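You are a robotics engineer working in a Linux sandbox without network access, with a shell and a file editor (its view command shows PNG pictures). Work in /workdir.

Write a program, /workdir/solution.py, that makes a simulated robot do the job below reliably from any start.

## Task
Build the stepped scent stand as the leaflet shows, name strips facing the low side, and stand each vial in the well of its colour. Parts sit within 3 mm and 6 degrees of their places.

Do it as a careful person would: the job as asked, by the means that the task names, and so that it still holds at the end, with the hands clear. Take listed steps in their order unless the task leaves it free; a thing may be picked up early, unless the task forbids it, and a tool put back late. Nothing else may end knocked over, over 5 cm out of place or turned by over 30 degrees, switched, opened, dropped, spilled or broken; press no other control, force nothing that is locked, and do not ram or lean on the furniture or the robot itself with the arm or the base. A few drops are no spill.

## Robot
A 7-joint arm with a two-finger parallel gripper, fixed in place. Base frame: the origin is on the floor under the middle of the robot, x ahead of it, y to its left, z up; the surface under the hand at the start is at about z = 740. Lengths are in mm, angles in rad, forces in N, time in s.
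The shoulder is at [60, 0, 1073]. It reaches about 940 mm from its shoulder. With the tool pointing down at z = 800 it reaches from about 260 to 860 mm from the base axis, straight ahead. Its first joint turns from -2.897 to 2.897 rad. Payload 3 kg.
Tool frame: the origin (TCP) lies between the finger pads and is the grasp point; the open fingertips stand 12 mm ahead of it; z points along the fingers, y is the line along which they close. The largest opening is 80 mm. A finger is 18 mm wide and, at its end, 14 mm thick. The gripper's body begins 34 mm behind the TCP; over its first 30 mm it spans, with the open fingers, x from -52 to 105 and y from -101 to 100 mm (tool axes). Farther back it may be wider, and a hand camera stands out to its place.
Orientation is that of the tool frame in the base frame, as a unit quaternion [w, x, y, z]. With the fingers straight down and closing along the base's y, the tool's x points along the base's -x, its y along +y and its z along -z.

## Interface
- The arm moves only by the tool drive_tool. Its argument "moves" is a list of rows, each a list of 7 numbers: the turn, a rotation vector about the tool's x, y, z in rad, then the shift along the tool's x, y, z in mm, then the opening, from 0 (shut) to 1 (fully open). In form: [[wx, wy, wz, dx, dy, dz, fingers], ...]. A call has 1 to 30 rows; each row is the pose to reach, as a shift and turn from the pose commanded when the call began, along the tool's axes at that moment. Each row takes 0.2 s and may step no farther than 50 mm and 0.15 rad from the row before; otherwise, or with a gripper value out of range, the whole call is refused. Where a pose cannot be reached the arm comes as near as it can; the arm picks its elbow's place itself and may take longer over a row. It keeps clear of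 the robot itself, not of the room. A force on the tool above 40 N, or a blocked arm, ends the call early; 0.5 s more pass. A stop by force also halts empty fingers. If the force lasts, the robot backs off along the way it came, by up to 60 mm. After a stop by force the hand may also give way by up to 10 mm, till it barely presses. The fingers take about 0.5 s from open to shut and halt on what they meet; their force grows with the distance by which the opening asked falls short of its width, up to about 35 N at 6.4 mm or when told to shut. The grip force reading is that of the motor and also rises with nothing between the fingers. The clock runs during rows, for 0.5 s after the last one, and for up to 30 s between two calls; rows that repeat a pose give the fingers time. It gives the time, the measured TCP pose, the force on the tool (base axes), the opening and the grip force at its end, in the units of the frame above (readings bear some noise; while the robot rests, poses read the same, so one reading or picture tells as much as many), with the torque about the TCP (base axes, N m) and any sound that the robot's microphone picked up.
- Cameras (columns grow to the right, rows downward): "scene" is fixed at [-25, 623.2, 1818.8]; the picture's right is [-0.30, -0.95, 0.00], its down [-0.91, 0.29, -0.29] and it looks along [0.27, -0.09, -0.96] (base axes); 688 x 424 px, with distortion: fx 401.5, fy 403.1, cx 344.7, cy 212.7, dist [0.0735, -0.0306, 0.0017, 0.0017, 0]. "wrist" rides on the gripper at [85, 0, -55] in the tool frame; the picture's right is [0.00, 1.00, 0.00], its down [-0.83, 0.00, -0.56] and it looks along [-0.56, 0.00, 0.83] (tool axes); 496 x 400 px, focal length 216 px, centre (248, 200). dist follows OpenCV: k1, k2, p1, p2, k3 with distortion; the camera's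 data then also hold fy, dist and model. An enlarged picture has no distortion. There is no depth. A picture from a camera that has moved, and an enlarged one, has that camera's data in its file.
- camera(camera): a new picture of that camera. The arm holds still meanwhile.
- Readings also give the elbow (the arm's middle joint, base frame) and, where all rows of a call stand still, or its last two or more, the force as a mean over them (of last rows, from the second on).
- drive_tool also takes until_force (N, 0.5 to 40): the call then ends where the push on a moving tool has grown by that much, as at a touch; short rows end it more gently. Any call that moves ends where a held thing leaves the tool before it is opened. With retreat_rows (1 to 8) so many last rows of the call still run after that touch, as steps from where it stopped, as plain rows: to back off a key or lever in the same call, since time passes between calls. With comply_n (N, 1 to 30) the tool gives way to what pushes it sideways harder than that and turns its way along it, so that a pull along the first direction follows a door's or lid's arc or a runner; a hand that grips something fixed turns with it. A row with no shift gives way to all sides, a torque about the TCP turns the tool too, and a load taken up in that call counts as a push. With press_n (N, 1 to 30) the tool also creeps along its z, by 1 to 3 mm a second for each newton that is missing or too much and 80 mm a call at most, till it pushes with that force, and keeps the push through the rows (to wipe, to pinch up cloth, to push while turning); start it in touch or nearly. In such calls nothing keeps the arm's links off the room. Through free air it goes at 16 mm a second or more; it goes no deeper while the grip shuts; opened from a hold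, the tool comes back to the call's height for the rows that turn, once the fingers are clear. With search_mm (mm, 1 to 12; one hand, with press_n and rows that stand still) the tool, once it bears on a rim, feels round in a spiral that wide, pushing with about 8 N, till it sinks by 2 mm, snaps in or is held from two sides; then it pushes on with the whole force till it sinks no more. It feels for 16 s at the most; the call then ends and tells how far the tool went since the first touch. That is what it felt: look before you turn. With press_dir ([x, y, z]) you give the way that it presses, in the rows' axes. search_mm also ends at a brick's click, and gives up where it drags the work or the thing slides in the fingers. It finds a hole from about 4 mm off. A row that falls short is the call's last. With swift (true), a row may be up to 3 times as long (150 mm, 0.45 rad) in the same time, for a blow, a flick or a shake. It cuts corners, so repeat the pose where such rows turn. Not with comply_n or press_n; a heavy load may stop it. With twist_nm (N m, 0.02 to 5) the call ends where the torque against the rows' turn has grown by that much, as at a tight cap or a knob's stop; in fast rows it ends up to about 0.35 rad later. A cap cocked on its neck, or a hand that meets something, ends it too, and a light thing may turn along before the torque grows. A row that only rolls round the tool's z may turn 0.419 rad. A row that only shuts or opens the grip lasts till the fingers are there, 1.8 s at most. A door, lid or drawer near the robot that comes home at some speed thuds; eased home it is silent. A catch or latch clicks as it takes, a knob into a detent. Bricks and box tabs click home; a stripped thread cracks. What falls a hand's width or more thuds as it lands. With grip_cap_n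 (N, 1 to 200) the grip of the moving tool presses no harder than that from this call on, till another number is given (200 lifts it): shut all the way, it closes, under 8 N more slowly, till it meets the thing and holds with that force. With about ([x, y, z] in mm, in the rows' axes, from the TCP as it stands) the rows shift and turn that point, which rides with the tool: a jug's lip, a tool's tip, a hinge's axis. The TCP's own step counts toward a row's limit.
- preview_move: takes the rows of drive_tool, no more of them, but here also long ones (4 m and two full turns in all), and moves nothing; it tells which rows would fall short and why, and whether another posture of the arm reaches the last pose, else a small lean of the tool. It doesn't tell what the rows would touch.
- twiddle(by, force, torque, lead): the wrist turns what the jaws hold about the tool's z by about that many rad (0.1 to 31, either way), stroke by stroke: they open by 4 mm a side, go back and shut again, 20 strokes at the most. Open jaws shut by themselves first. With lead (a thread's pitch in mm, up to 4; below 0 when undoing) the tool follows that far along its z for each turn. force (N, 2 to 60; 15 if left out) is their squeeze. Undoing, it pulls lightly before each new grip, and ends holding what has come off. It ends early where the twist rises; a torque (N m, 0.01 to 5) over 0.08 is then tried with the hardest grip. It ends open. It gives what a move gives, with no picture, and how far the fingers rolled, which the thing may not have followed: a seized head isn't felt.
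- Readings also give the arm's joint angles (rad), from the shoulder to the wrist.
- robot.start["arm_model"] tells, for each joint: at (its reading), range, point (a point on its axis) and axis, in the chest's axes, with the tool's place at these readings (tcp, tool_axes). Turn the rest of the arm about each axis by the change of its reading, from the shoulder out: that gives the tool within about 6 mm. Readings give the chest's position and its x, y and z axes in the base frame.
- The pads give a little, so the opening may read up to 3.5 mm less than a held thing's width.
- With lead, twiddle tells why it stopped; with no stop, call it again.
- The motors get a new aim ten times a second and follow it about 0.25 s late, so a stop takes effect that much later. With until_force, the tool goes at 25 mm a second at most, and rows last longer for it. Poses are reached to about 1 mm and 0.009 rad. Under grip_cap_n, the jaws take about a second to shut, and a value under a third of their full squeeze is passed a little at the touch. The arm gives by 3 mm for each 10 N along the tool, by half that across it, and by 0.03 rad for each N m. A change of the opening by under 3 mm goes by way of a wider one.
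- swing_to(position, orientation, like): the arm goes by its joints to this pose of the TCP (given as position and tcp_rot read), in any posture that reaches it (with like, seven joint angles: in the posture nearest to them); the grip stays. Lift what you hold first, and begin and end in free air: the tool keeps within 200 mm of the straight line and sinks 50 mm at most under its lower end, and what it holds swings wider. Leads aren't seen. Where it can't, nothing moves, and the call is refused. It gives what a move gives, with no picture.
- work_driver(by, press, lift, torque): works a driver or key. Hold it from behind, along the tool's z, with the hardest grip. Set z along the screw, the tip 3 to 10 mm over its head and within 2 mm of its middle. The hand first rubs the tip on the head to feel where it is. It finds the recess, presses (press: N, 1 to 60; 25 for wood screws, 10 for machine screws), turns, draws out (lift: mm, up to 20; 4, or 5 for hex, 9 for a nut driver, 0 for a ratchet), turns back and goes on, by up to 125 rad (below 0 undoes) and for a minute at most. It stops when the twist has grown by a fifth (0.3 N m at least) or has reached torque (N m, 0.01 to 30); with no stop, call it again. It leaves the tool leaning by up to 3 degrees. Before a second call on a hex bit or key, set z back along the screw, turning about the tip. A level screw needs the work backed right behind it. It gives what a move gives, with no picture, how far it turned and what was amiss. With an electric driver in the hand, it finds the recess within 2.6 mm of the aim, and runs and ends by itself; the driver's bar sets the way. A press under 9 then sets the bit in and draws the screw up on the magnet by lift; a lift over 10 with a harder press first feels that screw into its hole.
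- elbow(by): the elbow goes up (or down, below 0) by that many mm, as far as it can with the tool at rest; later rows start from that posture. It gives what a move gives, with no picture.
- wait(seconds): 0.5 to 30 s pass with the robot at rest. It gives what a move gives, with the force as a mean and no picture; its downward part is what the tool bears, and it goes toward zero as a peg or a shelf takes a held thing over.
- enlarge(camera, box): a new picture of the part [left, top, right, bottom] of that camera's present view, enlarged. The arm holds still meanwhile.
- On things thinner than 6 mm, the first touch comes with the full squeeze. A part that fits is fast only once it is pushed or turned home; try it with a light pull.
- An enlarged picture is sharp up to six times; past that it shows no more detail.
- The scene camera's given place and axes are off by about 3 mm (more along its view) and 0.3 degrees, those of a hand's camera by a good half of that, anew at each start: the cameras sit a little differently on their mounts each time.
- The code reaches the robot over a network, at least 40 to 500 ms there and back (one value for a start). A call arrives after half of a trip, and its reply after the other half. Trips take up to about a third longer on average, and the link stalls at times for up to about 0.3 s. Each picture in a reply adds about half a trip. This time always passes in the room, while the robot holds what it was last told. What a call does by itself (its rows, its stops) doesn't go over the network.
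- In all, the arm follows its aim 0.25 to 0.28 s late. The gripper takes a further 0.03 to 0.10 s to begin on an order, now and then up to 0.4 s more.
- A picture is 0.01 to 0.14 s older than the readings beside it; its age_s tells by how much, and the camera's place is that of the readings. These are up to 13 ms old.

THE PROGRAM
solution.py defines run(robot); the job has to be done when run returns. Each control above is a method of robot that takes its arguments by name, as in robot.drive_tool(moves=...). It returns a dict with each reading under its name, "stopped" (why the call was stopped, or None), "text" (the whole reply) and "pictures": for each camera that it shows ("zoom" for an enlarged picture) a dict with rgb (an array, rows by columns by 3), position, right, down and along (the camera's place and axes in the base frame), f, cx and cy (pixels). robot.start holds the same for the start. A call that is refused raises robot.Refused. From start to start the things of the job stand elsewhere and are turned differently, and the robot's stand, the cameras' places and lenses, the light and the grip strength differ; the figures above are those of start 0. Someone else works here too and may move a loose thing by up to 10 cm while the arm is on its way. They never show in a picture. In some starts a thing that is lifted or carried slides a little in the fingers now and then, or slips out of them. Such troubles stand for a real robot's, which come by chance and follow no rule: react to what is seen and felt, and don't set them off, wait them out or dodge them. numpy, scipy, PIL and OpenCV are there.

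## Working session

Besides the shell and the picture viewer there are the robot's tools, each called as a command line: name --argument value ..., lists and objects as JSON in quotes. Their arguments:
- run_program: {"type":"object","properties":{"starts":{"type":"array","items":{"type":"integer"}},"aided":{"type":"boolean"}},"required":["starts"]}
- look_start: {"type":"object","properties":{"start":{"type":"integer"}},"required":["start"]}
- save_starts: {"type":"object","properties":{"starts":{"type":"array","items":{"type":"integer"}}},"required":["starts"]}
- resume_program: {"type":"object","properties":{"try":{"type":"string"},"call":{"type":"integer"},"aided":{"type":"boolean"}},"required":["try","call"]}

Start 0 reads:
time: 0.0
position: [401.1, 273.2, 1008.1]
tcp_rot: [0.0, 0.0, 1.0, 0.0]
wrist_force: [-0.1, 0.0, 0.7]
moment: [0.03, 0.0, -0.01]
width: 80.2
gripper_force: 0.0
joint angles: [0.663, -0.25, 0.012, 2.52, 0.003, 0.871, 0.672]
elbow: [64.5, 3.0, 1399.0]
chest position: [-0.1, -0.0, 1073.0]
chest axes: [[1.0, 0.0, 0.0], [0.0, 1.0, 0.0], [0.0, 0.0, 1.0]]
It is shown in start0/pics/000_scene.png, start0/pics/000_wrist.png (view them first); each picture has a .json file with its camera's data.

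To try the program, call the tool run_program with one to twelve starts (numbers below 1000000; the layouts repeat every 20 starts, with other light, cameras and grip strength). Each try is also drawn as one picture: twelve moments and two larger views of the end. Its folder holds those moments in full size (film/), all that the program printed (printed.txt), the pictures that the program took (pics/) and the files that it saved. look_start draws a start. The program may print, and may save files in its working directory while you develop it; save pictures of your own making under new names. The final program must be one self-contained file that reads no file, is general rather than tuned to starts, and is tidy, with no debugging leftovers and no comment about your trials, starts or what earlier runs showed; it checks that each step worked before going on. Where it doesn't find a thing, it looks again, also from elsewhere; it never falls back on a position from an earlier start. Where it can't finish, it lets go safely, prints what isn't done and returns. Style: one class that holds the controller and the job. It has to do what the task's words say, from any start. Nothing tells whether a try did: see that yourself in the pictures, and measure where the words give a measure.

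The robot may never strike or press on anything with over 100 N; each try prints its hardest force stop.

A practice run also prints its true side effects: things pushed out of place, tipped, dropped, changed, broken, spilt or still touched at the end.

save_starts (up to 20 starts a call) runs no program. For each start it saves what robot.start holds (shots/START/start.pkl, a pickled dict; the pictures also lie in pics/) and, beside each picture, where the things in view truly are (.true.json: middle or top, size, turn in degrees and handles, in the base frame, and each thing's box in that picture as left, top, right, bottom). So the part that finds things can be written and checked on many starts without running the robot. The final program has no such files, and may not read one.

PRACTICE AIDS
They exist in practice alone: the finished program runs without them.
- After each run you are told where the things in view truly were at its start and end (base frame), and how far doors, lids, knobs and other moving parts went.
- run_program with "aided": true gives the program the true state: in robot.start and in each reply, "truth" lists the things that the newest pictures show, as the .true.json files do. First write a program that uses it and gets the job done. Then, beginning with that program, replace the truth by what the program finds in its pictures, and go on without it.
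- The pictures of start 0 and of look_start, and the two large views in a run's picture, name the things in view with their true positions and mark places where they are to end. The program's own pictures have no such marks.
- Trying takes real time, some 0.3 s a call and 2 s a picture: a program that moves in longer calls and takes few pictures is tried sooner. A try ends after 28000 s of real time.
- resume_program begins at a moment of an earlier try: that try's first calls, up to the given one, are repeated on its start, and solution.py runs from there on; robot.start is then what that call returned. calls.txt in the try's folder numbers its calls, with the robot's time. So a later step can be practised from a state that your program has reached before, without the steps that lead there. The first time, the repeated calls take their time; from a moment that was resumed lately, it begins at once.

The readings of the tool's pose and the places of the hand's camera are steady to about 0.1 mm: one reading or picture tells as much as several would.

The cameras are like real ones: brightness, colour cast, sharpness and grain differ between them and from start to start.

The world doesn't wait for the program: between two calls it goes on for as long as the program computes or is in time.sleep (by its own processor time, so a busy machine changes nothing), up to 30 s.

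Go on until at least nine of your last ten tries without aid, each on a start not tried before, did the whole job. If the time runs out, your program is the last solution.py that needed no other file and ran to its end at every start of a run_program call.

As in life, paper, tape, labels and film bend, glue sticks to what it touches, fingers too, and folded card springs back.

```bash
cd /workdir; ls -laR . | head -50; cat start0/pics/*.json; nproc; free -g
```

```text
.:
total 16
drwxr-xr-x  4 agent agent 4096 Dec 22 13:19 .
drwxr-xr-x 22 root  root  4096 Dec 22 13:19 ..
drwxr-xr-x  2 agent agent 4096 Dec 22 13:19 pics
drwxr-xr-x  3 agent agent 4096 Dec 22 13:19 start0

./pics:
total 8
drwxr-xr-x 2 agent agent 4096 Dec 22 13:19 .
drwxr-xr-x 4 agent agent 4096 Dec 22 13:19 ..

./start0:
total 12
drwxr-xr-x 3 agent agent 4096 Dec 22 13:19 .
drwxr-xr-x 4 agent agent 4096 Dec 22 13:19 ..
drwxr-xr-x 2 agent agent 4096 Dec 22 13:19 pics

./start0/pics:
total 668
drwxr-xr-x 2 agent agent   4096 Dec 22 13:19 .
drwxr-xr-x 3 agent agent   4096 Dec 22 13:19 ..
-rw-r--r-- 1 agent agent    275 Jan  1  1970 000_scene.json
-rw-r--r-- 1 agent agent 390301 Jan  1  1970 000_scene.png
-rw-r--r-- 1 agent agent    193 Jan  1  1970 000_wrist.json
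-rw-r--r-- 1 agent agent 274110 Jan  1  1970 000_wrist.png
{"position": [-25.0, 623.2, 1818.8], "right": [-0.2978, -0.9546, 0.0], "down": [-0.9144, 0.2852, -0.2873], "along": [0.2743, -0.0856, -0.9578], "f": 401.5, "cx": 344.7, "cy": 212.7, "fy": 403.1, "dist": [0.0735, -0.0306, 0.0017, 0.0017, 0], "model": "radial", "age_s": 0.047}{"position": [316.3, 272.8, 1062.5], "right": [-0.0013, 1.0, 0.0009], "down": [0.8268, 0.0005, 0.5625], "along": [0.5625, 0.0015, -0.8268], "f": 215.9, "cx": 248.0, "cy": 200.0, "age_s": 0.055}2
               total        used        free      shared  buff/cache   available
Mem:               3           0           3           0           0           3
Swap:              0           0           0
```

View /workdir/start0/pics/000_scene.png

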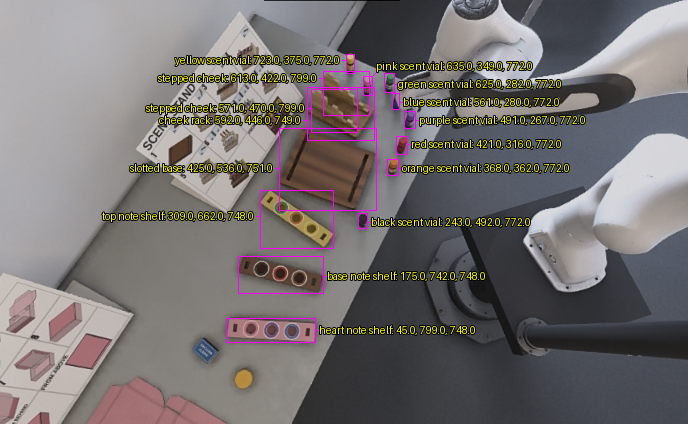

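View /workdir/start0/pics/000_wrist.png

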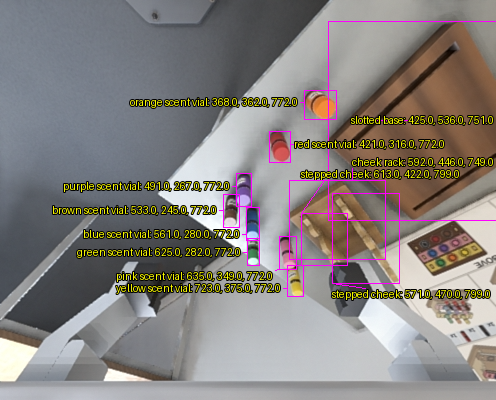

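save_starts --starts '[0,1,2,3,4,5,6,7,8,9,10,11,12,13,14,15,16,17,18,19]'

```text
shots/0: start.pkl, pics/000_scene.true.json, pics/000_wrist.true.json
shots/1: start.pkl, pics/000_scene.true.json, pics/000_wrist.true.json
shots/2: start.pkl, pics/000_scene.true.json, pics/000_wrist.true.json
shots/3: start.pkl, pics/000_scene.true.json, pics/000_wrist.true.json
shots/4: start.pkl, pics/000_scene.true.json, pics/000_wrist.true.json
shots/5: start.pkl, pics/000_scene.true.json, pics/000_wrist.true.json
shots/6: start.pkl, pics/000_scene.true.json, pics/000_wrist.true.json
shots/7: start.pkl, pics/000_scene.true.json, pics/000_wrist.true.json
shots/8: start.pkl, pics/000_scene.true.json, pics/000_wrist.true.json
shots/9: start.pkl, pics/000_scene.true.json, pics/000_wrist.true.json
shots/10: start.pkl, pics/000_scene.true.json, pics/000_wrist.true.json
shots/11: start.pkl, pics/000_scene.true.json, pics/000_wrist.true.json
shots/12: start.pkl, pics/000_scene.true.json, pics/000_wrist.true.json
shots/13: start.pkl, pics/000_scene.true.json, pics/000_wrist.true.json
shots/14: start.pkl, pics/000_scene.true.json, pics/000_wrist.true.json
shots/15: start.pkl, pics/000_scene.true.json, pics/000_wrist.true.json
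shots/16: start.pkl, pics/000_scene.true.json, pics/000_wrist.true.json
shots/17: start.pkl, pics/000_scene.true.json, pics/000_wrist.true.json
shots/18: start.pkl, pics/000_scene.true.json, pics/000_wrist.true.json
shots/19: start.pkl, pics/000_scene.true.json, pics/000_wrist.true.json
```

look_start --start 1

```text
time: 0.0
position: [400.7, -160.1, 1006.4]
tcp_rot: [0.0, 0.0, 1.0, 0.0]
wrist_force: [-0.1, -0.8, -0.1]
moment: [0.02, 0.0, -0.01]
width: 79.8
gripper_force: 0.0
joint angles: [-0.14, -0.461, -0.305, 2.698, -0.173, 0.894, -0.305]
elbow: [-12.2, -16.1, 1391.3]
chest position: [-0.2, 0.1, 1072.8]
chest axes: [[1.0, 0.0, 0.0], [0.0, 1.0, 0.0], [0.0, 0.0, 1.0]]
pictures: runs/002_start1/pics/000_scene.png, runs/002_start1/pics/000_wrist.png
```

```bash
cd /workdir; cat shots/0/pics/000_scene.true.json; echo; cat shots/0/pics/000_wrist.true.json; echo; python3 -c "
import pickle
d=pickle.load(open('shots/0/start.pkl','rb'))
for k,v in d.items():
    if k!='pictures': print(k,v)
for k,v in d['pictures'].items():
    print(k,{a:(b if a!='rgb' else b.shape) for a,b in v.items()})
"; python3 -V; pip list 2>/dev/null
```

```text
{"time_s": 0.0, "things": [{"name": "slotted base", "centre": [425.0, 536.0, 751.0], "size": [230.0, 180.0, 22.0], "yaw": 52.0, "tilt": 0, "foot_top_z": [740.0, 762.0], "box": [279, 128, 376, 210]}, {"name": "stepped cheek", "centre": [571.0, 470.0, 799.0], "size": [9.0, 150.0, 110.0], "yaw": -49.0, "tilt": 0, "foot_top_z": [744.0, 854.0], "box": [311, 89, 357, 132]}, {"name": "stepped cheek", "centre": [613.0, 422.0, 799.0], "size": [9.0, 150.0, 110.0], "yaw": -49.0, "tilt": 0, "foot_top_z": [744.0, 854.0], "box": [323, 71, 369, 115]}, {"name": "base note shelf", "centre": [175.0, 742.0, 748.0], "size": [220.0, 44.0, 16.0], "yaw": 59.0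, "tilt": 0, "foot_top_z": [740.0, 756.0], "box": [238, 256, 323, 293]}, {"name": "brown scent vial", "centre": [533.0, 245.0, 772.0], "size": [23.0, 23.0, 64.0], "yaw": -130.0, "tilt": 0, "foot_top_z": [740.0, 804.0]}, {"name": "red scent vial", "centre": [421.0, 316.0, 772.0], "size": [23.0, 23.0, 64.0], "yaw": 63.0, "tilt": 0, "foot_top_z": [740.0, 804.0], "box": [396, 136, 407, 154]}, {"name": "black scent vial", "centre": [243.0, 492.0, 772.0], "size": [23.0, 23.0, 64.0], "yaw": -18.0, "tilt": 0, "foot_top_z": [740.0, 804.0], "box": [358, 213, 367, 228]}, {"name": "heart note shelf", "centre": [45.0, 799.0, 748.0], "size": [220.0, 44.0, 16.0], "yaw": -111.0, "tilt": 0, "foot_top_z": [740.0, 756.0], "box": [226, 318, 315, 342]}, {"name": "pink scent vial", "centre": [635.0, 349.0, 772.0], "size": [23.0, 23.0, 64.0], "yaw": 64.0, "tilt": 0, "foot_top_z": [740.0, 804.0], "box": [363, 76, 372, 95]}, {"name": "purple scent vial", "centre": [491.0, 267.0, 772.0], "size": [23.0, 23.0, 64.0], "yaw": -28.0, "tilt": 0, "foot_top_z": [740.0, 804.0], "box": [404, 111, 415, 128]}, {"name": "blue scent vial", "centre": [561.0, 280.0, 772.0], "size": [23.0, 23.0, 64.0], "yaw": 102.0, "tilt": 0, "foot_top_z": [740.0, 804.0], "box": [392, 93, 399, 109]}, {"name": "top note shelf", "centre": [309.0, 662.0, 748.0], "size": [220.0, 44.0, 16.0], "yaw": 38.0, "tilt": 0, "foot_top_z": [740.0, 756.0], "box": [260, 190, 333, 248]}, {"name": "yellow scent vial", "centre": [723.0, 375.0, 772.0], "size": [23.0, 23.0, 64.0], "yaw": -34.0, "tilt": 0, "foot_top_z": [740.0, 804.0], "box": [346, 54, 354, 73]}, {"name": "orange scent vial", "centre": [368.0, 362.0, 772.0], "size": [23.0, 23.0, 64.0], "yaw": -95.0, "tilt": 0, "foot_top_z": [740.0, 804.0], "box": [387, 159, 398, 175]}, {"name": "green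 scent vial", "centre": [625.0, 282.0, 772.0], "size": [23.0, 23.0, 64.0], "yaw": -109.0, "tilt": 0, "foot_top_z": [740.0, 804.0], "box": [384, 73, 394, 92]}, {"name": "cheek rack", "centre": [592.0, 446.0, 749.0], "size": [110.0, 170.0, 18.0], "yaw": -49.0, "tilt": 0, "foot_top_z": [740.0, 758.0], "box": [307, 87, 374, 140]}]}
{"time_s": 0.0, "things": [{"name": "slotted base", "centre": [425.0, 536.0, 751.0], "size": [230.0, 180.0, 22.0], "yaw": 52.0, "tilt": 0, "foot_top_z": [740.0, 762.0], "box": [328, 21, 496, 220]}, {"name": "stepped cheek", "centre": [571.0, 470.0, 799.0], "size": [9.0, 150.0, 110.0], "yaw": -49.0, "tilt": 0, "foot_top_z": [744.0, 854.0], "box": [332, 193, 399, 283]}, {"name": "stepped cheek", "centre": [613.0, 422.0, 799.0], "size": [9.0, 150.0, 110.0], "yaw": -49.0, "tilt": 0, "foot_top_z": [744.0, 854.0], "box": [301, 213, 347, 265]}, {"name": "base note shelf", "centre": [175.0, 742.0, 748.0], "size": [220.0, 44.0, 16.0], "yaw": 59.0, "tilt": 0, "foot_top_z": [740.0, 756.0]}, {"name": "brown scent vial", "centre": [533.0, 245.0, 772.0], "size": [23.0, 23.0, 64.0], "yaw": -130.0, "tilt": 0, "foot_top_z": [740.0, 804.0], "box": [223, 194, 239, 227]}, {"name": "red scent vial", "centre": [421.0, 316.0, 772.0], "size": [23.0, 23.0, 64.0], "yaw": 63.0, "tilt": 0, "foot_top_z": [740.0, 804.0], "box": [269, 131, 290, 162]}, {"name": "black scent vial", "centre": [243.0, 492.0, 772.0], "size": [23.0, 23.0, 64.0], "yaw": -18.0, "tilt": 0, "foot_top_z": [740.0, 804.0]}, {"name": "heart note shelf", "centre": [45.0, 799.0, 748.0], "size": [220.0, 44.0, 16.0], "yaw": -111.0, "tilt": 0, "foot_top_z": [740.0, 756.0]}, {"name": "pink scent vial", "centre": [635.0, 349.0, 772.0], "size": [23.0, 23.0, 64.0], "yaw": 64.0, "tilt": 0, "foot_top_z": [740.0, 804.0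], "box": [279, 236, 296, 269]}, {"name": "purple scent vial", "centre": [491.0, 267.0, 772.0], "size": [23.0, 23.0, 64.0], "yaw": -28.0, "tilt": 0, "foot_top_z": [740.0, 804.0], "box": [236, 173, 251, 206]}, {"name": "blue scent vial", "centre": [561.0, 280.0, 772.0], "size": [23.0, 23.0, 64.0], "yaw": 102.0, "tilt": 0, "foot_top_z": [740.0, 804.0], "box": [246, 207, 259, 240]}, {"name": "top note shelf", "centre": [309.0, 662.0, 748.0], "size": [220.0, 44.0, 16.0], "yaw": 38.0, "tilt": 0, "foot_top_z": [740.0, 756.0]}, {"name": "yellow scent vial", "centre": [723.0, 375.0, 772.0], "size": [23.0, 23.0, 64.0], "yaw": -34.0, "tilt": 0, "foot_top_z": [740.0, 804.0], "box": [287, 265, 303, 296]}, {"name": "orange scent vial", "centre": [368.0, 362.0, 772.0], "size": [23.0, 23.0, 64.0], "yaw": -95.0, "tilt": 0, "foot_top_z": [740.0, 804.0], "box": [304, 90, 336, 119]}, {"name": "green scent vial", "centre": [625.0, 282.0, 772.0], "size": [23.0, 23.0, 64.0], "yaw": -109.0, "tilt": 0, "foot_top_z": [740.0, 804.0], "box": [247, 238, 259, 265]}, {"name": "cheek rack", "centre": [592.0, 446.0, 749.0], "size": [110.0, 170.0, 18.0], "yaw": -49.0, "tilt": 0, "foot_top_z": [740.0, 758.0], "box": [289, 180, 385, 259]}]}
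stopped None
text time: 0.0
position: [401.1, 273.2, 1008.1]
tcp_rot: [0.0, 0.0, 1.0, 0.0]
wrist_force: [-0.1, 0.0, 0.7]
moment: [0.03, 0.0, -0.01]
width: 80.2
gripper_force: 0.0
joint angles: [0.663, -0.25, 0.012, 2.52, 0.003, 0.871, 0.672]
elbow: [64.5, 3.0, 1399.0]
chest position: [-0.1, -0.0, 1073.0]
chest axes: [[1.0, 0.0, 0.0], [0.0, 1.0, 0.0], [0.0, 0.0, 1.0]]
time 0.0
position [401.1, 273.2, 1008.1]
tcp_rot [0.0, 0.0, 1.0, 0.0]
wrist_force [-0.1, 0.0, 0.7]
moment [0.03, 0.0, -0.01]
width 80.2
gripper_force 0.0
joint angles [0.663, -0.25, 0.012, 2.52, 0.003, 0.871, 0.672]
elbow [64.5, 3.0, 1399.0]
chest position [-0.1, -0.0, 1073.0]
chest axes [[1.0, 0.0, 0.0], [0.0, 1.0, 0.0], [0.0, 0.0, 1.0]]
arm_model {'at': [0.66288, -0.24906, 0.01204, 2.51991, 0.00384, 0.87057, 0.67195], 'range': [[-2.86234, 2.86234], [-1.72788, 1.72788], [-2.86234, 2.86234], [0.10472, 3.03687], [-2.86234, 2.86234], [-0.57596, 3.12414], [-3.64774, 2.07694]], 'point': [[60.0, 0.0, 0.0], [60.0, 0.0, 0.0], [-1.4, -47.9, 306.3], [61.0, 2.1, 326.6], [332.2, 218.2, 142.2], [332.2, 218.2, 142.2], [401.1, 273.0, 35.2]], 'axis': [[0.0, 0.0, 1.0], [-0.6154, 0.7882, 0.0], [-0.1942, -0.1517, 0.9692], [-0.6245, 0.781, -0.0029], [0.5985, 0.4761, -0.6444], [-0.6226, 0.7826, 0.0], [0.0, 0.0, -1.0]], 'slides': [False, False, False, False, False, False, False], 'tcp': [401.1, 273.0, -64.8], 'tool_axes': [[-1.0, 0.0, 0.0], [0.0, 1.0, 0.0], [0.0, 0.0, -1.0]]}
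scene {'position': array([ -25. ,  623.2, 1818.8]), 'right': array([-0.2978, -0.9546,  0.    ]), 'down': array([-0.9144,  0.2852, -0.2873]), 'along': array([ 0.2743, -0.0856, -0.9578]), 'f': 401.5, 'cx': 344.7, 'cy': 212.7, 'fy': 403.1, 'dist': array([ 0.0735, -0.0306,  0.0017,  0.0017,  0.    ]), 'model': 'radial', 'age_s': 0.047, 'rgb': (424, 688, 3)}
wrist {'position': array([ 316.3,  272.8, 1062.5]), 'right': array([-1.3e-03,  1.0e+00,  9.0e-04]), 'down': array([8.268e-01, 5.000e-04, 5.625e-01]), 'along': array([ 0.5625,  0.0015, -0.8268]), 'f': 215.9, 'cx': 248.0, 'cy': 200.0, 'age_s': 0.055, 'rgb': (400, 496, 3)}
Python 3.13.15
```

View /workdir/runs/002_start1/pics/000_scene.png

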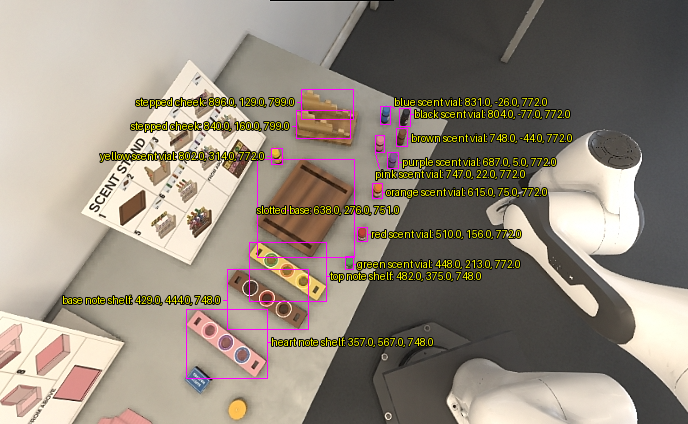

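View /workdir/runs/002_start1/pics/000_wrist.png

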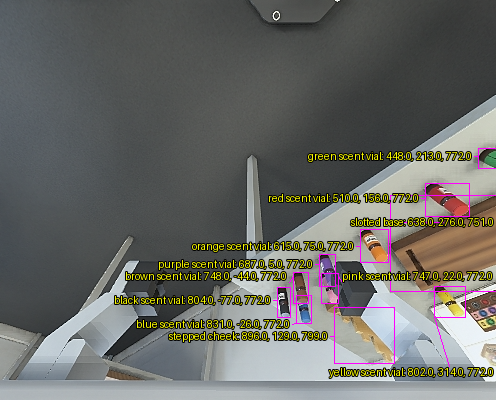

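```bash
cd /workdir; mkdir -p dev view; cat > dev/survey.py <<'E'
import pickle,json,numpy as np
from PIL import Image
ims=[]
for s in range(20):
    d=pickle.load(open(f'shots/{s}/start.pkl','rb'))
    t=json.load(open(f'shots/{s}/pics/000_scene.true.json'))['things']
    c=d['pictures']['scene']
    print(s,d['position'],c['position'],c['along'],c['f'],len(t))
    for x in t:
        if 'vial' not in x['name']:
            p=x['centre'];print('    ',x['name'],p,x['size'],x['yaw'],'r=%d'%np.hypot(p[0]-60,p[1]), 'box' in x)
    print('    ',[(x['name'].split()[0],int(np.hypot(x['centre'][0]-60,x['centre'][1])),'box' in x) for x in t if 'vial' in x['name']])
    ims.append(c['rgb'])
for k in range(0,20,6):
    g=ims[k:k+6]
    while len(g)<6:g.append(g[0]*0)
    Image.fromarray(np.vstack([np.hstack(g[i:i+2]) for i in (0,2,4)])).save(f'view/sv{k}.png')
E
python3 dev/survey.py | head -100
cat > solution.py <<'E'
def run(robot):
    for box in ([130,0,310,215],[170,10,300,110],[135,90,265,215],[290,55,400,150],[270,120,385,215],[220,180,340,350],[340,50,430,180]):
        r=robot.enlarge(camera="scene",box=box)
        print(r['text'], {k:(v if k!='rgb' else v.shape) for k,v in r['pictures']['zoom'].items()})
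E
```

```text
0 [401.1, 273.2, 1008.1] [ -25.   623.2 1818.8] [ 0.2743 -0.0856 -0.9578] 401.5 16
     slotted base [425.0, 536.0, 751.0] [230.0, 180.0, 22.0] 52.0 r=648 True
     stepped cheek [571.0, 470.0, 799.0] [9.0, 150.0, 110.0] -49.0 r=694 True
     stepped cheek [613.0, 422.0, 799.0] [9.0, 150.0, 110.0] -49.0 r=695 True
     base note shelf [175.0, 742.0, 748.0] [220.0, 44.0, 16.0] 59.0 r=750 True
     heart note shelf [45.0, 799.0, 748.0] [220.0, 44.0, 16.0] -111.0 r=799 True
     top note shelf [309.0, 662.0, 748.0] [220.0, 44.0, 16.0] 38.0 r=707 True
     cheek rack [592.0, 446.0, 749.0] [110.0, 170.0, 18.0] -49.0 r=694 True
     [('brown', 532, False), ('red', 479, True), ('black', 524, True), ('pink', 672, True), ('purple', 507, True), ('blue', 573, True), ('yellow', 761, True), ('orange', 475, True), ('green', 631, True)]
1 [400.7, -160.1, 1006.4] [ 270.3  279.8 1815.4] [ 0.2804 -0.0906 -0.9556] 398.9 15
     slotted base [638.0, 276.0, 751.0] [230.0, 180.0, 22.0] -49.0 r=640 True
     stepped cheek [840.0, 160.0, 799.0] [9.0, 150.0, 110.0] -29.0 r=796 True
     stepped cheek [896.0, 129.0, 799.0] [9.0, 150.0, 110.0] -29.0 r=845 True
     base note shelf [429.0, 444.0, 748.0] [220.0, 44.0, 16.0] 41.0 r=577 True
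     heart note shelf [357.0, 567.0, 748.0] [220.0, 44.0, 16.0] -142.0 r=640 True
     top note shelf [482.0, 375.0, 748.0] [220.0, 44.0, 16.0] 39.0 r=564 True
     [('brown', 689, True), ('red', 476, True), ('black', 747, True), ('pink', 687, True), ('purple', 627, True), ('blue', 771, True), ('yellow', 805, True), ('orange', 560, True), ('green', 442, True)]
2 [49.7, 523.2, 1070.4] [ 310.2  -99.7 2125. ] [ 0.0289  0.3076 -0.9511] 556.2 16
     slotted base [436.0, 414.0, 751.0] [230.0, 180.0, 22.0] 53.0 r=559 True
     stepped cheek [594.0, 258.0, 799.0] [9.0, 150.0, 110.0] -46.0 r=593 True
     stepped cheek [639.0, 212.0, 799.0] [9.0, 150.0, 110.0] -46.0 r=616 True
     base note shelf [249.0, 580.0, 748.0] [220.0, 44.0, 16.0] 51.0 r=610 True
     heart note shelf [46.0, 630.0, 748.0] [220.0, 44.0, 16.0] -123.0 r=630 True
     top note shelf [305.0, 487.0, 748.0] [220.0, 44.0, 16.0] 44.0 r=545 True
     votive [-44.0, 677.0, 754.0] [41.0, 41.0, 28.0] -45.0 r=684 False
     [('brown', 488, True), ('red', 360, True), ('black', 440, True), ('pink', 432, True), ('purple', 395, True), ('blue', 404, True), ('yellow', 593, True), ('orange', 571, True), ('green', 500, True)]
3 [310.5, 391.9, 1090.5] [ 154.2  329.3 2161.8] [ 0.2293  0.1718 -0.9581] 556.2 15
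     slotted base [494.0, 567.0, 751.0] [230.0, 180.0, 22.0] -142.0 r=714 True
     stepped cheek [615.0, 363.0, 799.0] [9.0, 150.0, 110.0] -17.0 r=663 True
     stepped cheek [676.0, 345.0, 799.0] [9.0, 150.0, 110.0] -17.0 r=706 True
     base note shelf [328.0, 716.0, 748.0] [220.0, 44.0, 16.0] 46.0 r=764 True
     heart note shelf [237.0, 841.0, 748.0] [220.0, 44.0, 16.0] 7.0 r=859 True
     top note shelf [314.0, 602.0, 748.0] [220.0, 44.0, 16.0] 45.0 r=653 True
     [('brown', 524, True), ('red', 508, False), ('black', 540, True), ('pink', 493, False), ('purple', 847, True), ('blue', 505, True), ('yellow', 457, True), ('orange', 549, True), ('green', 672, True)]
4 [396.2, 240.5, 1049.3] [-115.9  338.  1762.5] [ 0.3035  0.1557 -0.94  ] 473.3 16
     slotted base [259.0, 484.0, 751.0] [230.0, 180.0, 22.0] -51.0 r=523 True
     stepped cheek [417.0, 349.0, 799.0] [9.0, 150.0, 110.0] -45.0 r=499 True
     stepped cheek [462.0, 303.0, 799.0] [9.0, 150.0, 110.0] -45.0 r=503 True
     base note shelf [148.0, 761.0, 748.0] [220.0, 44.0, 16.0] 46.0 r=766 True
     heart note shelf [29.0, 778.0, 748.0] [220.0, 44.0, 16.0] 65.0 r=778 True
     top note shelf [123.0, 618.0, 748.0] [220.0, 44.0, 16.0] 47.0 r=621 True
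     cheek rack [439.0, 326.0, 749.0] [110.0, 170.0, 18.0] -45.0 r=499 True
     [('brown', 331, True), ('red', 350, True), ('black', 410, True), ('pink', 567, True), ('purple', 637, True), ('blue', 359, True), ('yellow', 482, True), ('orange', 300, True), ('green', 371, True)]
5 [490.7, 1.2, 1074.7] [ 696.7 -223.  1615.9] [-0.0848  0.6149 -0.784 ] 506.5 15
     slotted base [602.0, 417.0, 751.0] [230.0, 180.0, 22.0] 145.0 r=683 True
     stepped cheek [776.0, 307.0, 799.0] [9.0, 150.0, 110.0] -27.0 r=779 True
     stepped cheek [833.0, 278.0, 799.0] [9.0, 150.0, 110.0] -27.0 r=821 True
     base note shelf [356.0, 554.0, 748.0] [220.0, 44.0, 16.0] -124.0 r=628 True
     heart note shelf [276.0, 675.0, 748.0] [220.0, 44.0, 16.0] -109.0 r=708 True
     top note shelf [431.0, 504.0, 748.0] [220.0, 44.0, 16.0] 42.0 r=625 True
     [('brown', 526, True), ('red', 532, True), ('black', 605, True), ('pink', 794, True), ('purple', 541, True), ('blue', 623, True), ('yellow', 889, True), ('orange', 533, True), ('green', 582, True)]
6 [211.3, 420.2, 1089.9] [ 705.1 -222.4 1394.2] [-0.2495  0.7347 -0.6309] 430.6 15
     slotted base [472.0, 501.0, 751.0] [230.0, 180.0, 22.0] -45.0 r=648 True
     stepped cheek [674.0, 448.0, 799.0] [9.0, 150.0, 110.0] -61.0 r=760 True
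     stepped cheek [705.0, 392.0, 799.0] [9.0, 150.0, 110.0] -61.0 r=754 True
     base note shelf [278.0, 712.0, 748.0] [220.0, 44.0, 16.0] 38.0 r=744 True
     heart note shelf [164.0, 739.0, 748.0] [220.0, 44.0, 16.0] -148.0 r=746 True
     top note shelf [328.0, 614.0, 748.0] [220.0, 44.0, 16.0] -151.0 r=669 True
     [('brown', 547, True), ('red', 830, True), ('black', 770, True), ('pink', 471, True), ('purple', 562, True), ('blue', 571, True), ('yellow', 528, True), ('orange', 614, True), ('green', 808, True)]
7 [160.7, 510.2, 998.2] [ 279.9  -60.8 1802.6] [ 0.1777  0.293  -0.9395] 427.3 16
     slotted base [474.0, 317.0, 751.0] [230.0, 180.0, 22.0] 36.0 r=521 True
     stepped cheek [759.0, 247.0, 799.0] [9.0, 150.0, 110.0] -36.0 r=741 True
     stepped cheek [811.0, 209.0, 799.0] [9.0, 150.0, 110.0] -36.0 r=779 True
     base note shelf [351.0, 537.0, 748.0] [220.0, 44.0, 16.0] 45.0 r=610 True
     heart note shelf [272.0, 617.0, 748.0] [220.0, 44.0, 16.0] -156.0 r=652 True
     top note shelf [401.0, 458.0, 748.0] [220.0, 44.0, 16.0] 43.0 r=571 True
     votive [98.0, 677.0, 754.0] [41.0, 41.0, 28.0] -45.0 r=678 False
     [('brown', 633, True), ('red', 691, True), ('black', 530, True), ('pink', 673, True), ('purple', 687, True), ('blue', 649, True), ('yellow', 569, True), ('orange', 857, True), ('green', 741, True)]
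8 [410.2, 259.4, 1082.5] [ 390.7  221.9 1866.9] [ 0.0931  0.0201 -0.9955] 414.7 15
     slotted base [577.0, 390.0, 751.0] [230.0, 180.0, 22.0] 53.0 r=647 True
     stepped cheek [749.0, 270.0, 799.0] [9.0, 150.0, 110.0] -31.0 r=740 True
     stepped cheek [804.0, 237.0, 799.0] [9.0, 150.0, 110.0] -31.0 r=780 True
     base note shelf [358.0, 547.0, 748.0] [220.0, 44.0, 16.0] 54.0 r=622 True
     heart note shelf [240.0, 662.0, 748.0] [220.0, 44.0, 16.0] -146.0 r=686 True
     top note shelf [441.0, 507.0, 748.0] [220.0, 44.0, 16.0] 49.0 r=634 True
     [('brown', 508, True), ('red', 608, True), ('black', 411, True), ('pink', 486, False), ('purple', 634, True), ('blue', 435, False), ('yellow', 448, False), ('orange', 581, True), ('green', 487, True)]
9 [476.3, 92.2, 1014.7] [ 398.   145.7 1795.4] [ 0.1936  0.1623 -0.9676] 450.1 15
     slotted base [710.0, 393.0, 751.0] [230.0, 180.0, 22.0] 44.0 r=759 True
     stepped cheek [799.0, 270.0, 799.0] [9.0, 150.0, 110.0] -35.0 r=786 True
     stepped cheek [852.0, 233.0, 799.0] [9.0, 150.0, 110.0] -35.0 r=825 True
     base note shelf [481.0, 561.0, 748.0] [220.0, 44.0, 16.0] 57.0 r=701 True
     heart note shelf [395.0, 679.0, 748.0] [220.0, 44.0, 16.0] -112.0 r=757 True
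     top note shelf [573.0, 504.0, 748.0] [220.0, 44.0, 16.0] -136.0 r=719 True
     [('brown', 655, True), ('red', 786, True), ('black', 590, True), ('pink', 548, True), ('purple', 877, True), ('blue', 658, True), ('yellow', 593, True), ('orange', 714, True), ('green', 578, True)]
10 [476.5, 22.3, 1035.4] [  97.1  168.7 1773.2] [ 0.2549  0.2764 -0.9266] 476.8 15
     slotted base [324.0, 427.0, 751.0] [230.0, 180.0, 22.0] 120.0 r=502 True
     stepped cheek [590.0, 416.0, 799.0] [9.0, 150.0, 110.0] -43.0 r=673 True
     stepped cheek [637.0, 372.0, 799.0] [9.0, 150.0, 110.0] -43.0 r=686 True
     base note shelf [212.0, 690.0, 748.0] [220.0, 44.0, 16.0] 48.0 r=706 True
     heart note shelf [205.0, 830.0, 748.0] [220.0, 44.0, 16.0] -138.0 r=842 True
     top note shelf [251.0, 619.0, 748.0] [220.0, 44.0, 16.0] 48.0 r=647 True
     [('brown', 552, True), ('red', 782, True), ('black', 450, True), ('pink', 729, True), ('purple', 638, True), ('blue', 533, True), ('yellow', 740, True), ('orange', 416, True), ('green', 556, True)]
11 [216.8, 408.4, 1056.4] [3.2630e+02 8.0000e-01 1.7588e+03] [ 0.1941  0.2686 -0.9435] 400.9 16
     slotted base [593.0, 394.0, 751.0] [230.0, 180.0, 22.0] -67.0 r=662 True
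     stepped cheek [722.0, 241.0, 799.0] [9.0, 150.0, 110.0] -54.0 r=704 True
     stepped cheek [760.0, 189.0, 799.0] [9.0, 150.0, 110.0] -54.0 r=725 True
     base note shelf [391.0, 577.0, 748.0] [220.0, 44.0, 16.0] 45.0 r=665 True
     heart note shelf [288.0, 619.0, 748.0] [220.0, 44.0, 16.0] -118.0 r=659 True
     top note shelf [366.0, 440.0, 748.0] [220.0, 44.0, 16.0] 40.0 r=535 True
     votive [98.0, 677.0, 754.0] [41.0, 41.0, 28.0] -45.0 r=678 False
```

run_program --starts '[0]'

```text
start 0: the program ran to its end; ended at 3 s after 7 calls; force stops 0; side effects: none; picture: runs/003_start0/film.png
truly, at the start (base frame, mm): slotted base middle [425.0, 536.0, 751.0], turned 52.0 degrees; stepped cheek middle [571.0, 470.0, 799.0], turned -49.0 degrees; stepped cheek middle [613.0, 422.0, 799.0], turned -49.0 degrees; base note shelf middle [175.0, 742.0, 748.0], turned 59.0 degrees; brown scent vial middle [533.0, 245.0, 772.0], turned -130.0 degrees; red scent vial middle [421.0, 316.0, 772.0], turned 63.0 degrees; black scent vial middle [243.0, 492.0, 772.0], turned -18.0 degrees; heart note shelf middle [45.0, 799.0, 748.0], turned -111.0 degrees; pink scent vial middle [635.0, 349.0, 772.0], turned 64.0 degrees; purple scent vial middle [491.0, 267.0, 772.0], turned -28.0 degrees; blue scent vial middle [561.0, 280.0, 772.0], turned 102.0 degrees; top note shelf middle [309.0, 662.0, 748.0], turned 38.0 degrees; yellow scent vial middle [723.0, 375.0, 772.0], turned -34.0 degrees; orange scent vial middle [368.0, 362.0, 772.0], turned -95.0 degrees; green scent vial middle [625.0, 282.0, 772.0], turned -109.0 degrees; cheek rack middle [592.0, 446.0, 749.0], turned -49.0 degrees
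truly, at the end (base frame, mm): slotted base middle [425.0, 536.0, 751.0], turned 52.0 degrees; stepped cheek middle [571.0, 470.0, 799.0], turned -49.0 degrees; stepped cheek middle [613.0, 422.0, 799.0], turned -49.0 degrees; base note shelf middle [175.0, 742.0, 748.0], turned 59.0 degrees; brown scent vial middle [533.0, 245.0, 772.0], turned -130.0 degrees; red scent vial middle [421.0, 316.0, 772.0], turned 63.0 degrees; black scent vial middle [243.0, 492.0, 772.0], turned -18.0 degrees; heart note shelf middle [45.0, 799.0, 748.0], turned -111.0 degrees; pink scent vial middle [635.0, 349.0, 772.0], turned 64.0 degrees; purple scent vial middle [491.0, 267.0, 772.0], turned -28.0 degrees; blue scent vial middle [561.0, 280.0, 772.0], turned 102.0 degrees; top note shelf middle [309.0, 662.0, 748.0], turned 38.0 degrees; yellow scent vial middle [723.0, 375.0, 772.0], turned -34.0 degrees; orange scent vial middle [368.0, 362.0, 772.0], turned -95.0 degrees; green scent vial middle [625.0, 282.0, 772.0], turned -109.0 degrees; cheek rack middle [592.0, 446.0, 749.0], turned -49.0 degrees
2.00 times; it has an f, cx and cy of its own {'position': array([ -25. ,  623.2, 1818.8]), 'right': array([-0.2978, -0.9546,  0.    ]), 'down': array([-0.9144,  0.2852, -0.2873]), 'along': array([ 0.2743, -0.0856, -0.9578]), 'f': 801.0, 'cx': 589.1, 'cy': 415.8, 'age_s': 0.044, 'rgb': (420, 688, 3)}
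4.29 times; it has an f, cx and cy of its own {'position': array([ -25. ,  623.2, 1818.8]), 'right': array([-0.2978, -0.9546,  0.    ]), 'down': array([-0.9144,  0.2852, -0.2873]), 'along': array([ 0.2743, -0.0856, -0.9578]), 'f': 1721.2, 'cx': 808.4, 'cy': 853.7, 'age_s': 0.032, 'rgb': (420, 688, 3)}
3.40 times; it has an f, cx and cy of its own {'position': array([ -25. ,  623.2, 1818.8]), 'right': array([-0.2978, -0.9546,  0.    ]), 'down': array([-0.9144,  0.2852, -0.2873]), 'along': array([ 0.2743, -0.0856, -0.9578]), 'f': 1364.2, 'cx': 829.6, 'cy': 412.5, 'age_s': 0.045, 'rgb': (420, 688, 3)}
4.50 times; it has an f, cx and cy of its own {'position': array([ -25. ,  623.2, 1818.8]), 'right': array([-0.2978, -0.9546,  0.    ]), 'down': array([-0.9144,  0.2852, -0.2873]), 'along': array([ 0.2743, -0.0856, -0.9578]), 'f': 1805.5, 'cx': 342.9, 'cy': 700.6, 'age_s': 0.027, 'rgb': (420, 688, 3)}
4.46 times; it has an f, cx and cy of its own {'position': array([ -25. ,  623.2, 1818.8]), 'right': array([-0.2978, -0.9546,  0.    ]), 'down': array([-0.9144,  0.2852, -0.2873]), 'along': array([ 0.2743, -0.0856, -0.9578]), 'f': 1789.0, 'cx': 420.4, 'cy': 410.2, 'age_s': 0.05, 'rgb': (420, 688, 3)}
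2.50 times; it has an f, cx and cy of its own {'position': array([ -25. ,  623.2, 1818.8]), 'right': array([-0.2978, -0.9546,  0.    ]), 'down': array([-0.9144,  0.2852, -0.2873]), 'along': array([ 0.2743, -0.0856, -0.9578]), 'f': 1005.1, 'cx': 505.1, 'cy': 81.4, 'age_s': 0.035, 'rgb': (420, 688, 3)}
3.28 times; it has an f, cx and cy of its own {'position': array([ -25. ,  623.2, 1818.8]), 'right': array([-0.2978, -0.9546,  0.    ]), 'down': array([-0.9144,  0.2852, -0.2873]), 'along': array([ 0.2743, -0.0856, -0.9578]), 'f': 1317.2, 'cx': 212.4, 'cy': 526.8, 'age_s': 0.028, 'rgb': (420, 688, 3)}
```

```bash
cd /workdir; ls -R runs/003_start0; cat > dev/mont.py <<'E'
import sys,numpy as np
from PIL import Image
out=sys.argv[1];nc=int(sys.argv[2]);fs=sys.argv[3:]
ims=[Image.open(f).convert('RGB') for f in fs]
w=max(i.width for i in ims);h=max(i.height for i in ims)
M=Image.new('RGB',(w*nc,h*((len(ims)+nc-1)//nc)))
for k,i in enumerate(ims):M.paste(i,(k%nc*w,k//nc*h))
M.save(out)
E
python3 dev/mont.py view/a.png 2 $(ls runs/003_start0/pics/*zoom.png | tail -6)
```

```text
runs/003_start0:
calls.txt
film
film.png
pics
printed.txt
solution.py

runs/003_start0/film:
00_0s.png
01_0s.png
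02_0s.png
03_0s.png
04_0s.png
05_0s.png
06_3s.png
07_3s.png
08_3s.png
09_3s.png
10_3s.png
11_3s.png

runs/003_start0/pics:
000_scene.json
000_scene.png
000_wrist.json
000_wrist.png
001_zoom.json
001_zoom.png
002_zoom.json
002_zoom.png
003_zoom.json
003_zoom.png
004_zoom.json
004_zoom.png
005_zoom.json
005_zoom.png
006_zoom.json
006_zoom.png
007_zoom.json
007_zoom.png
```

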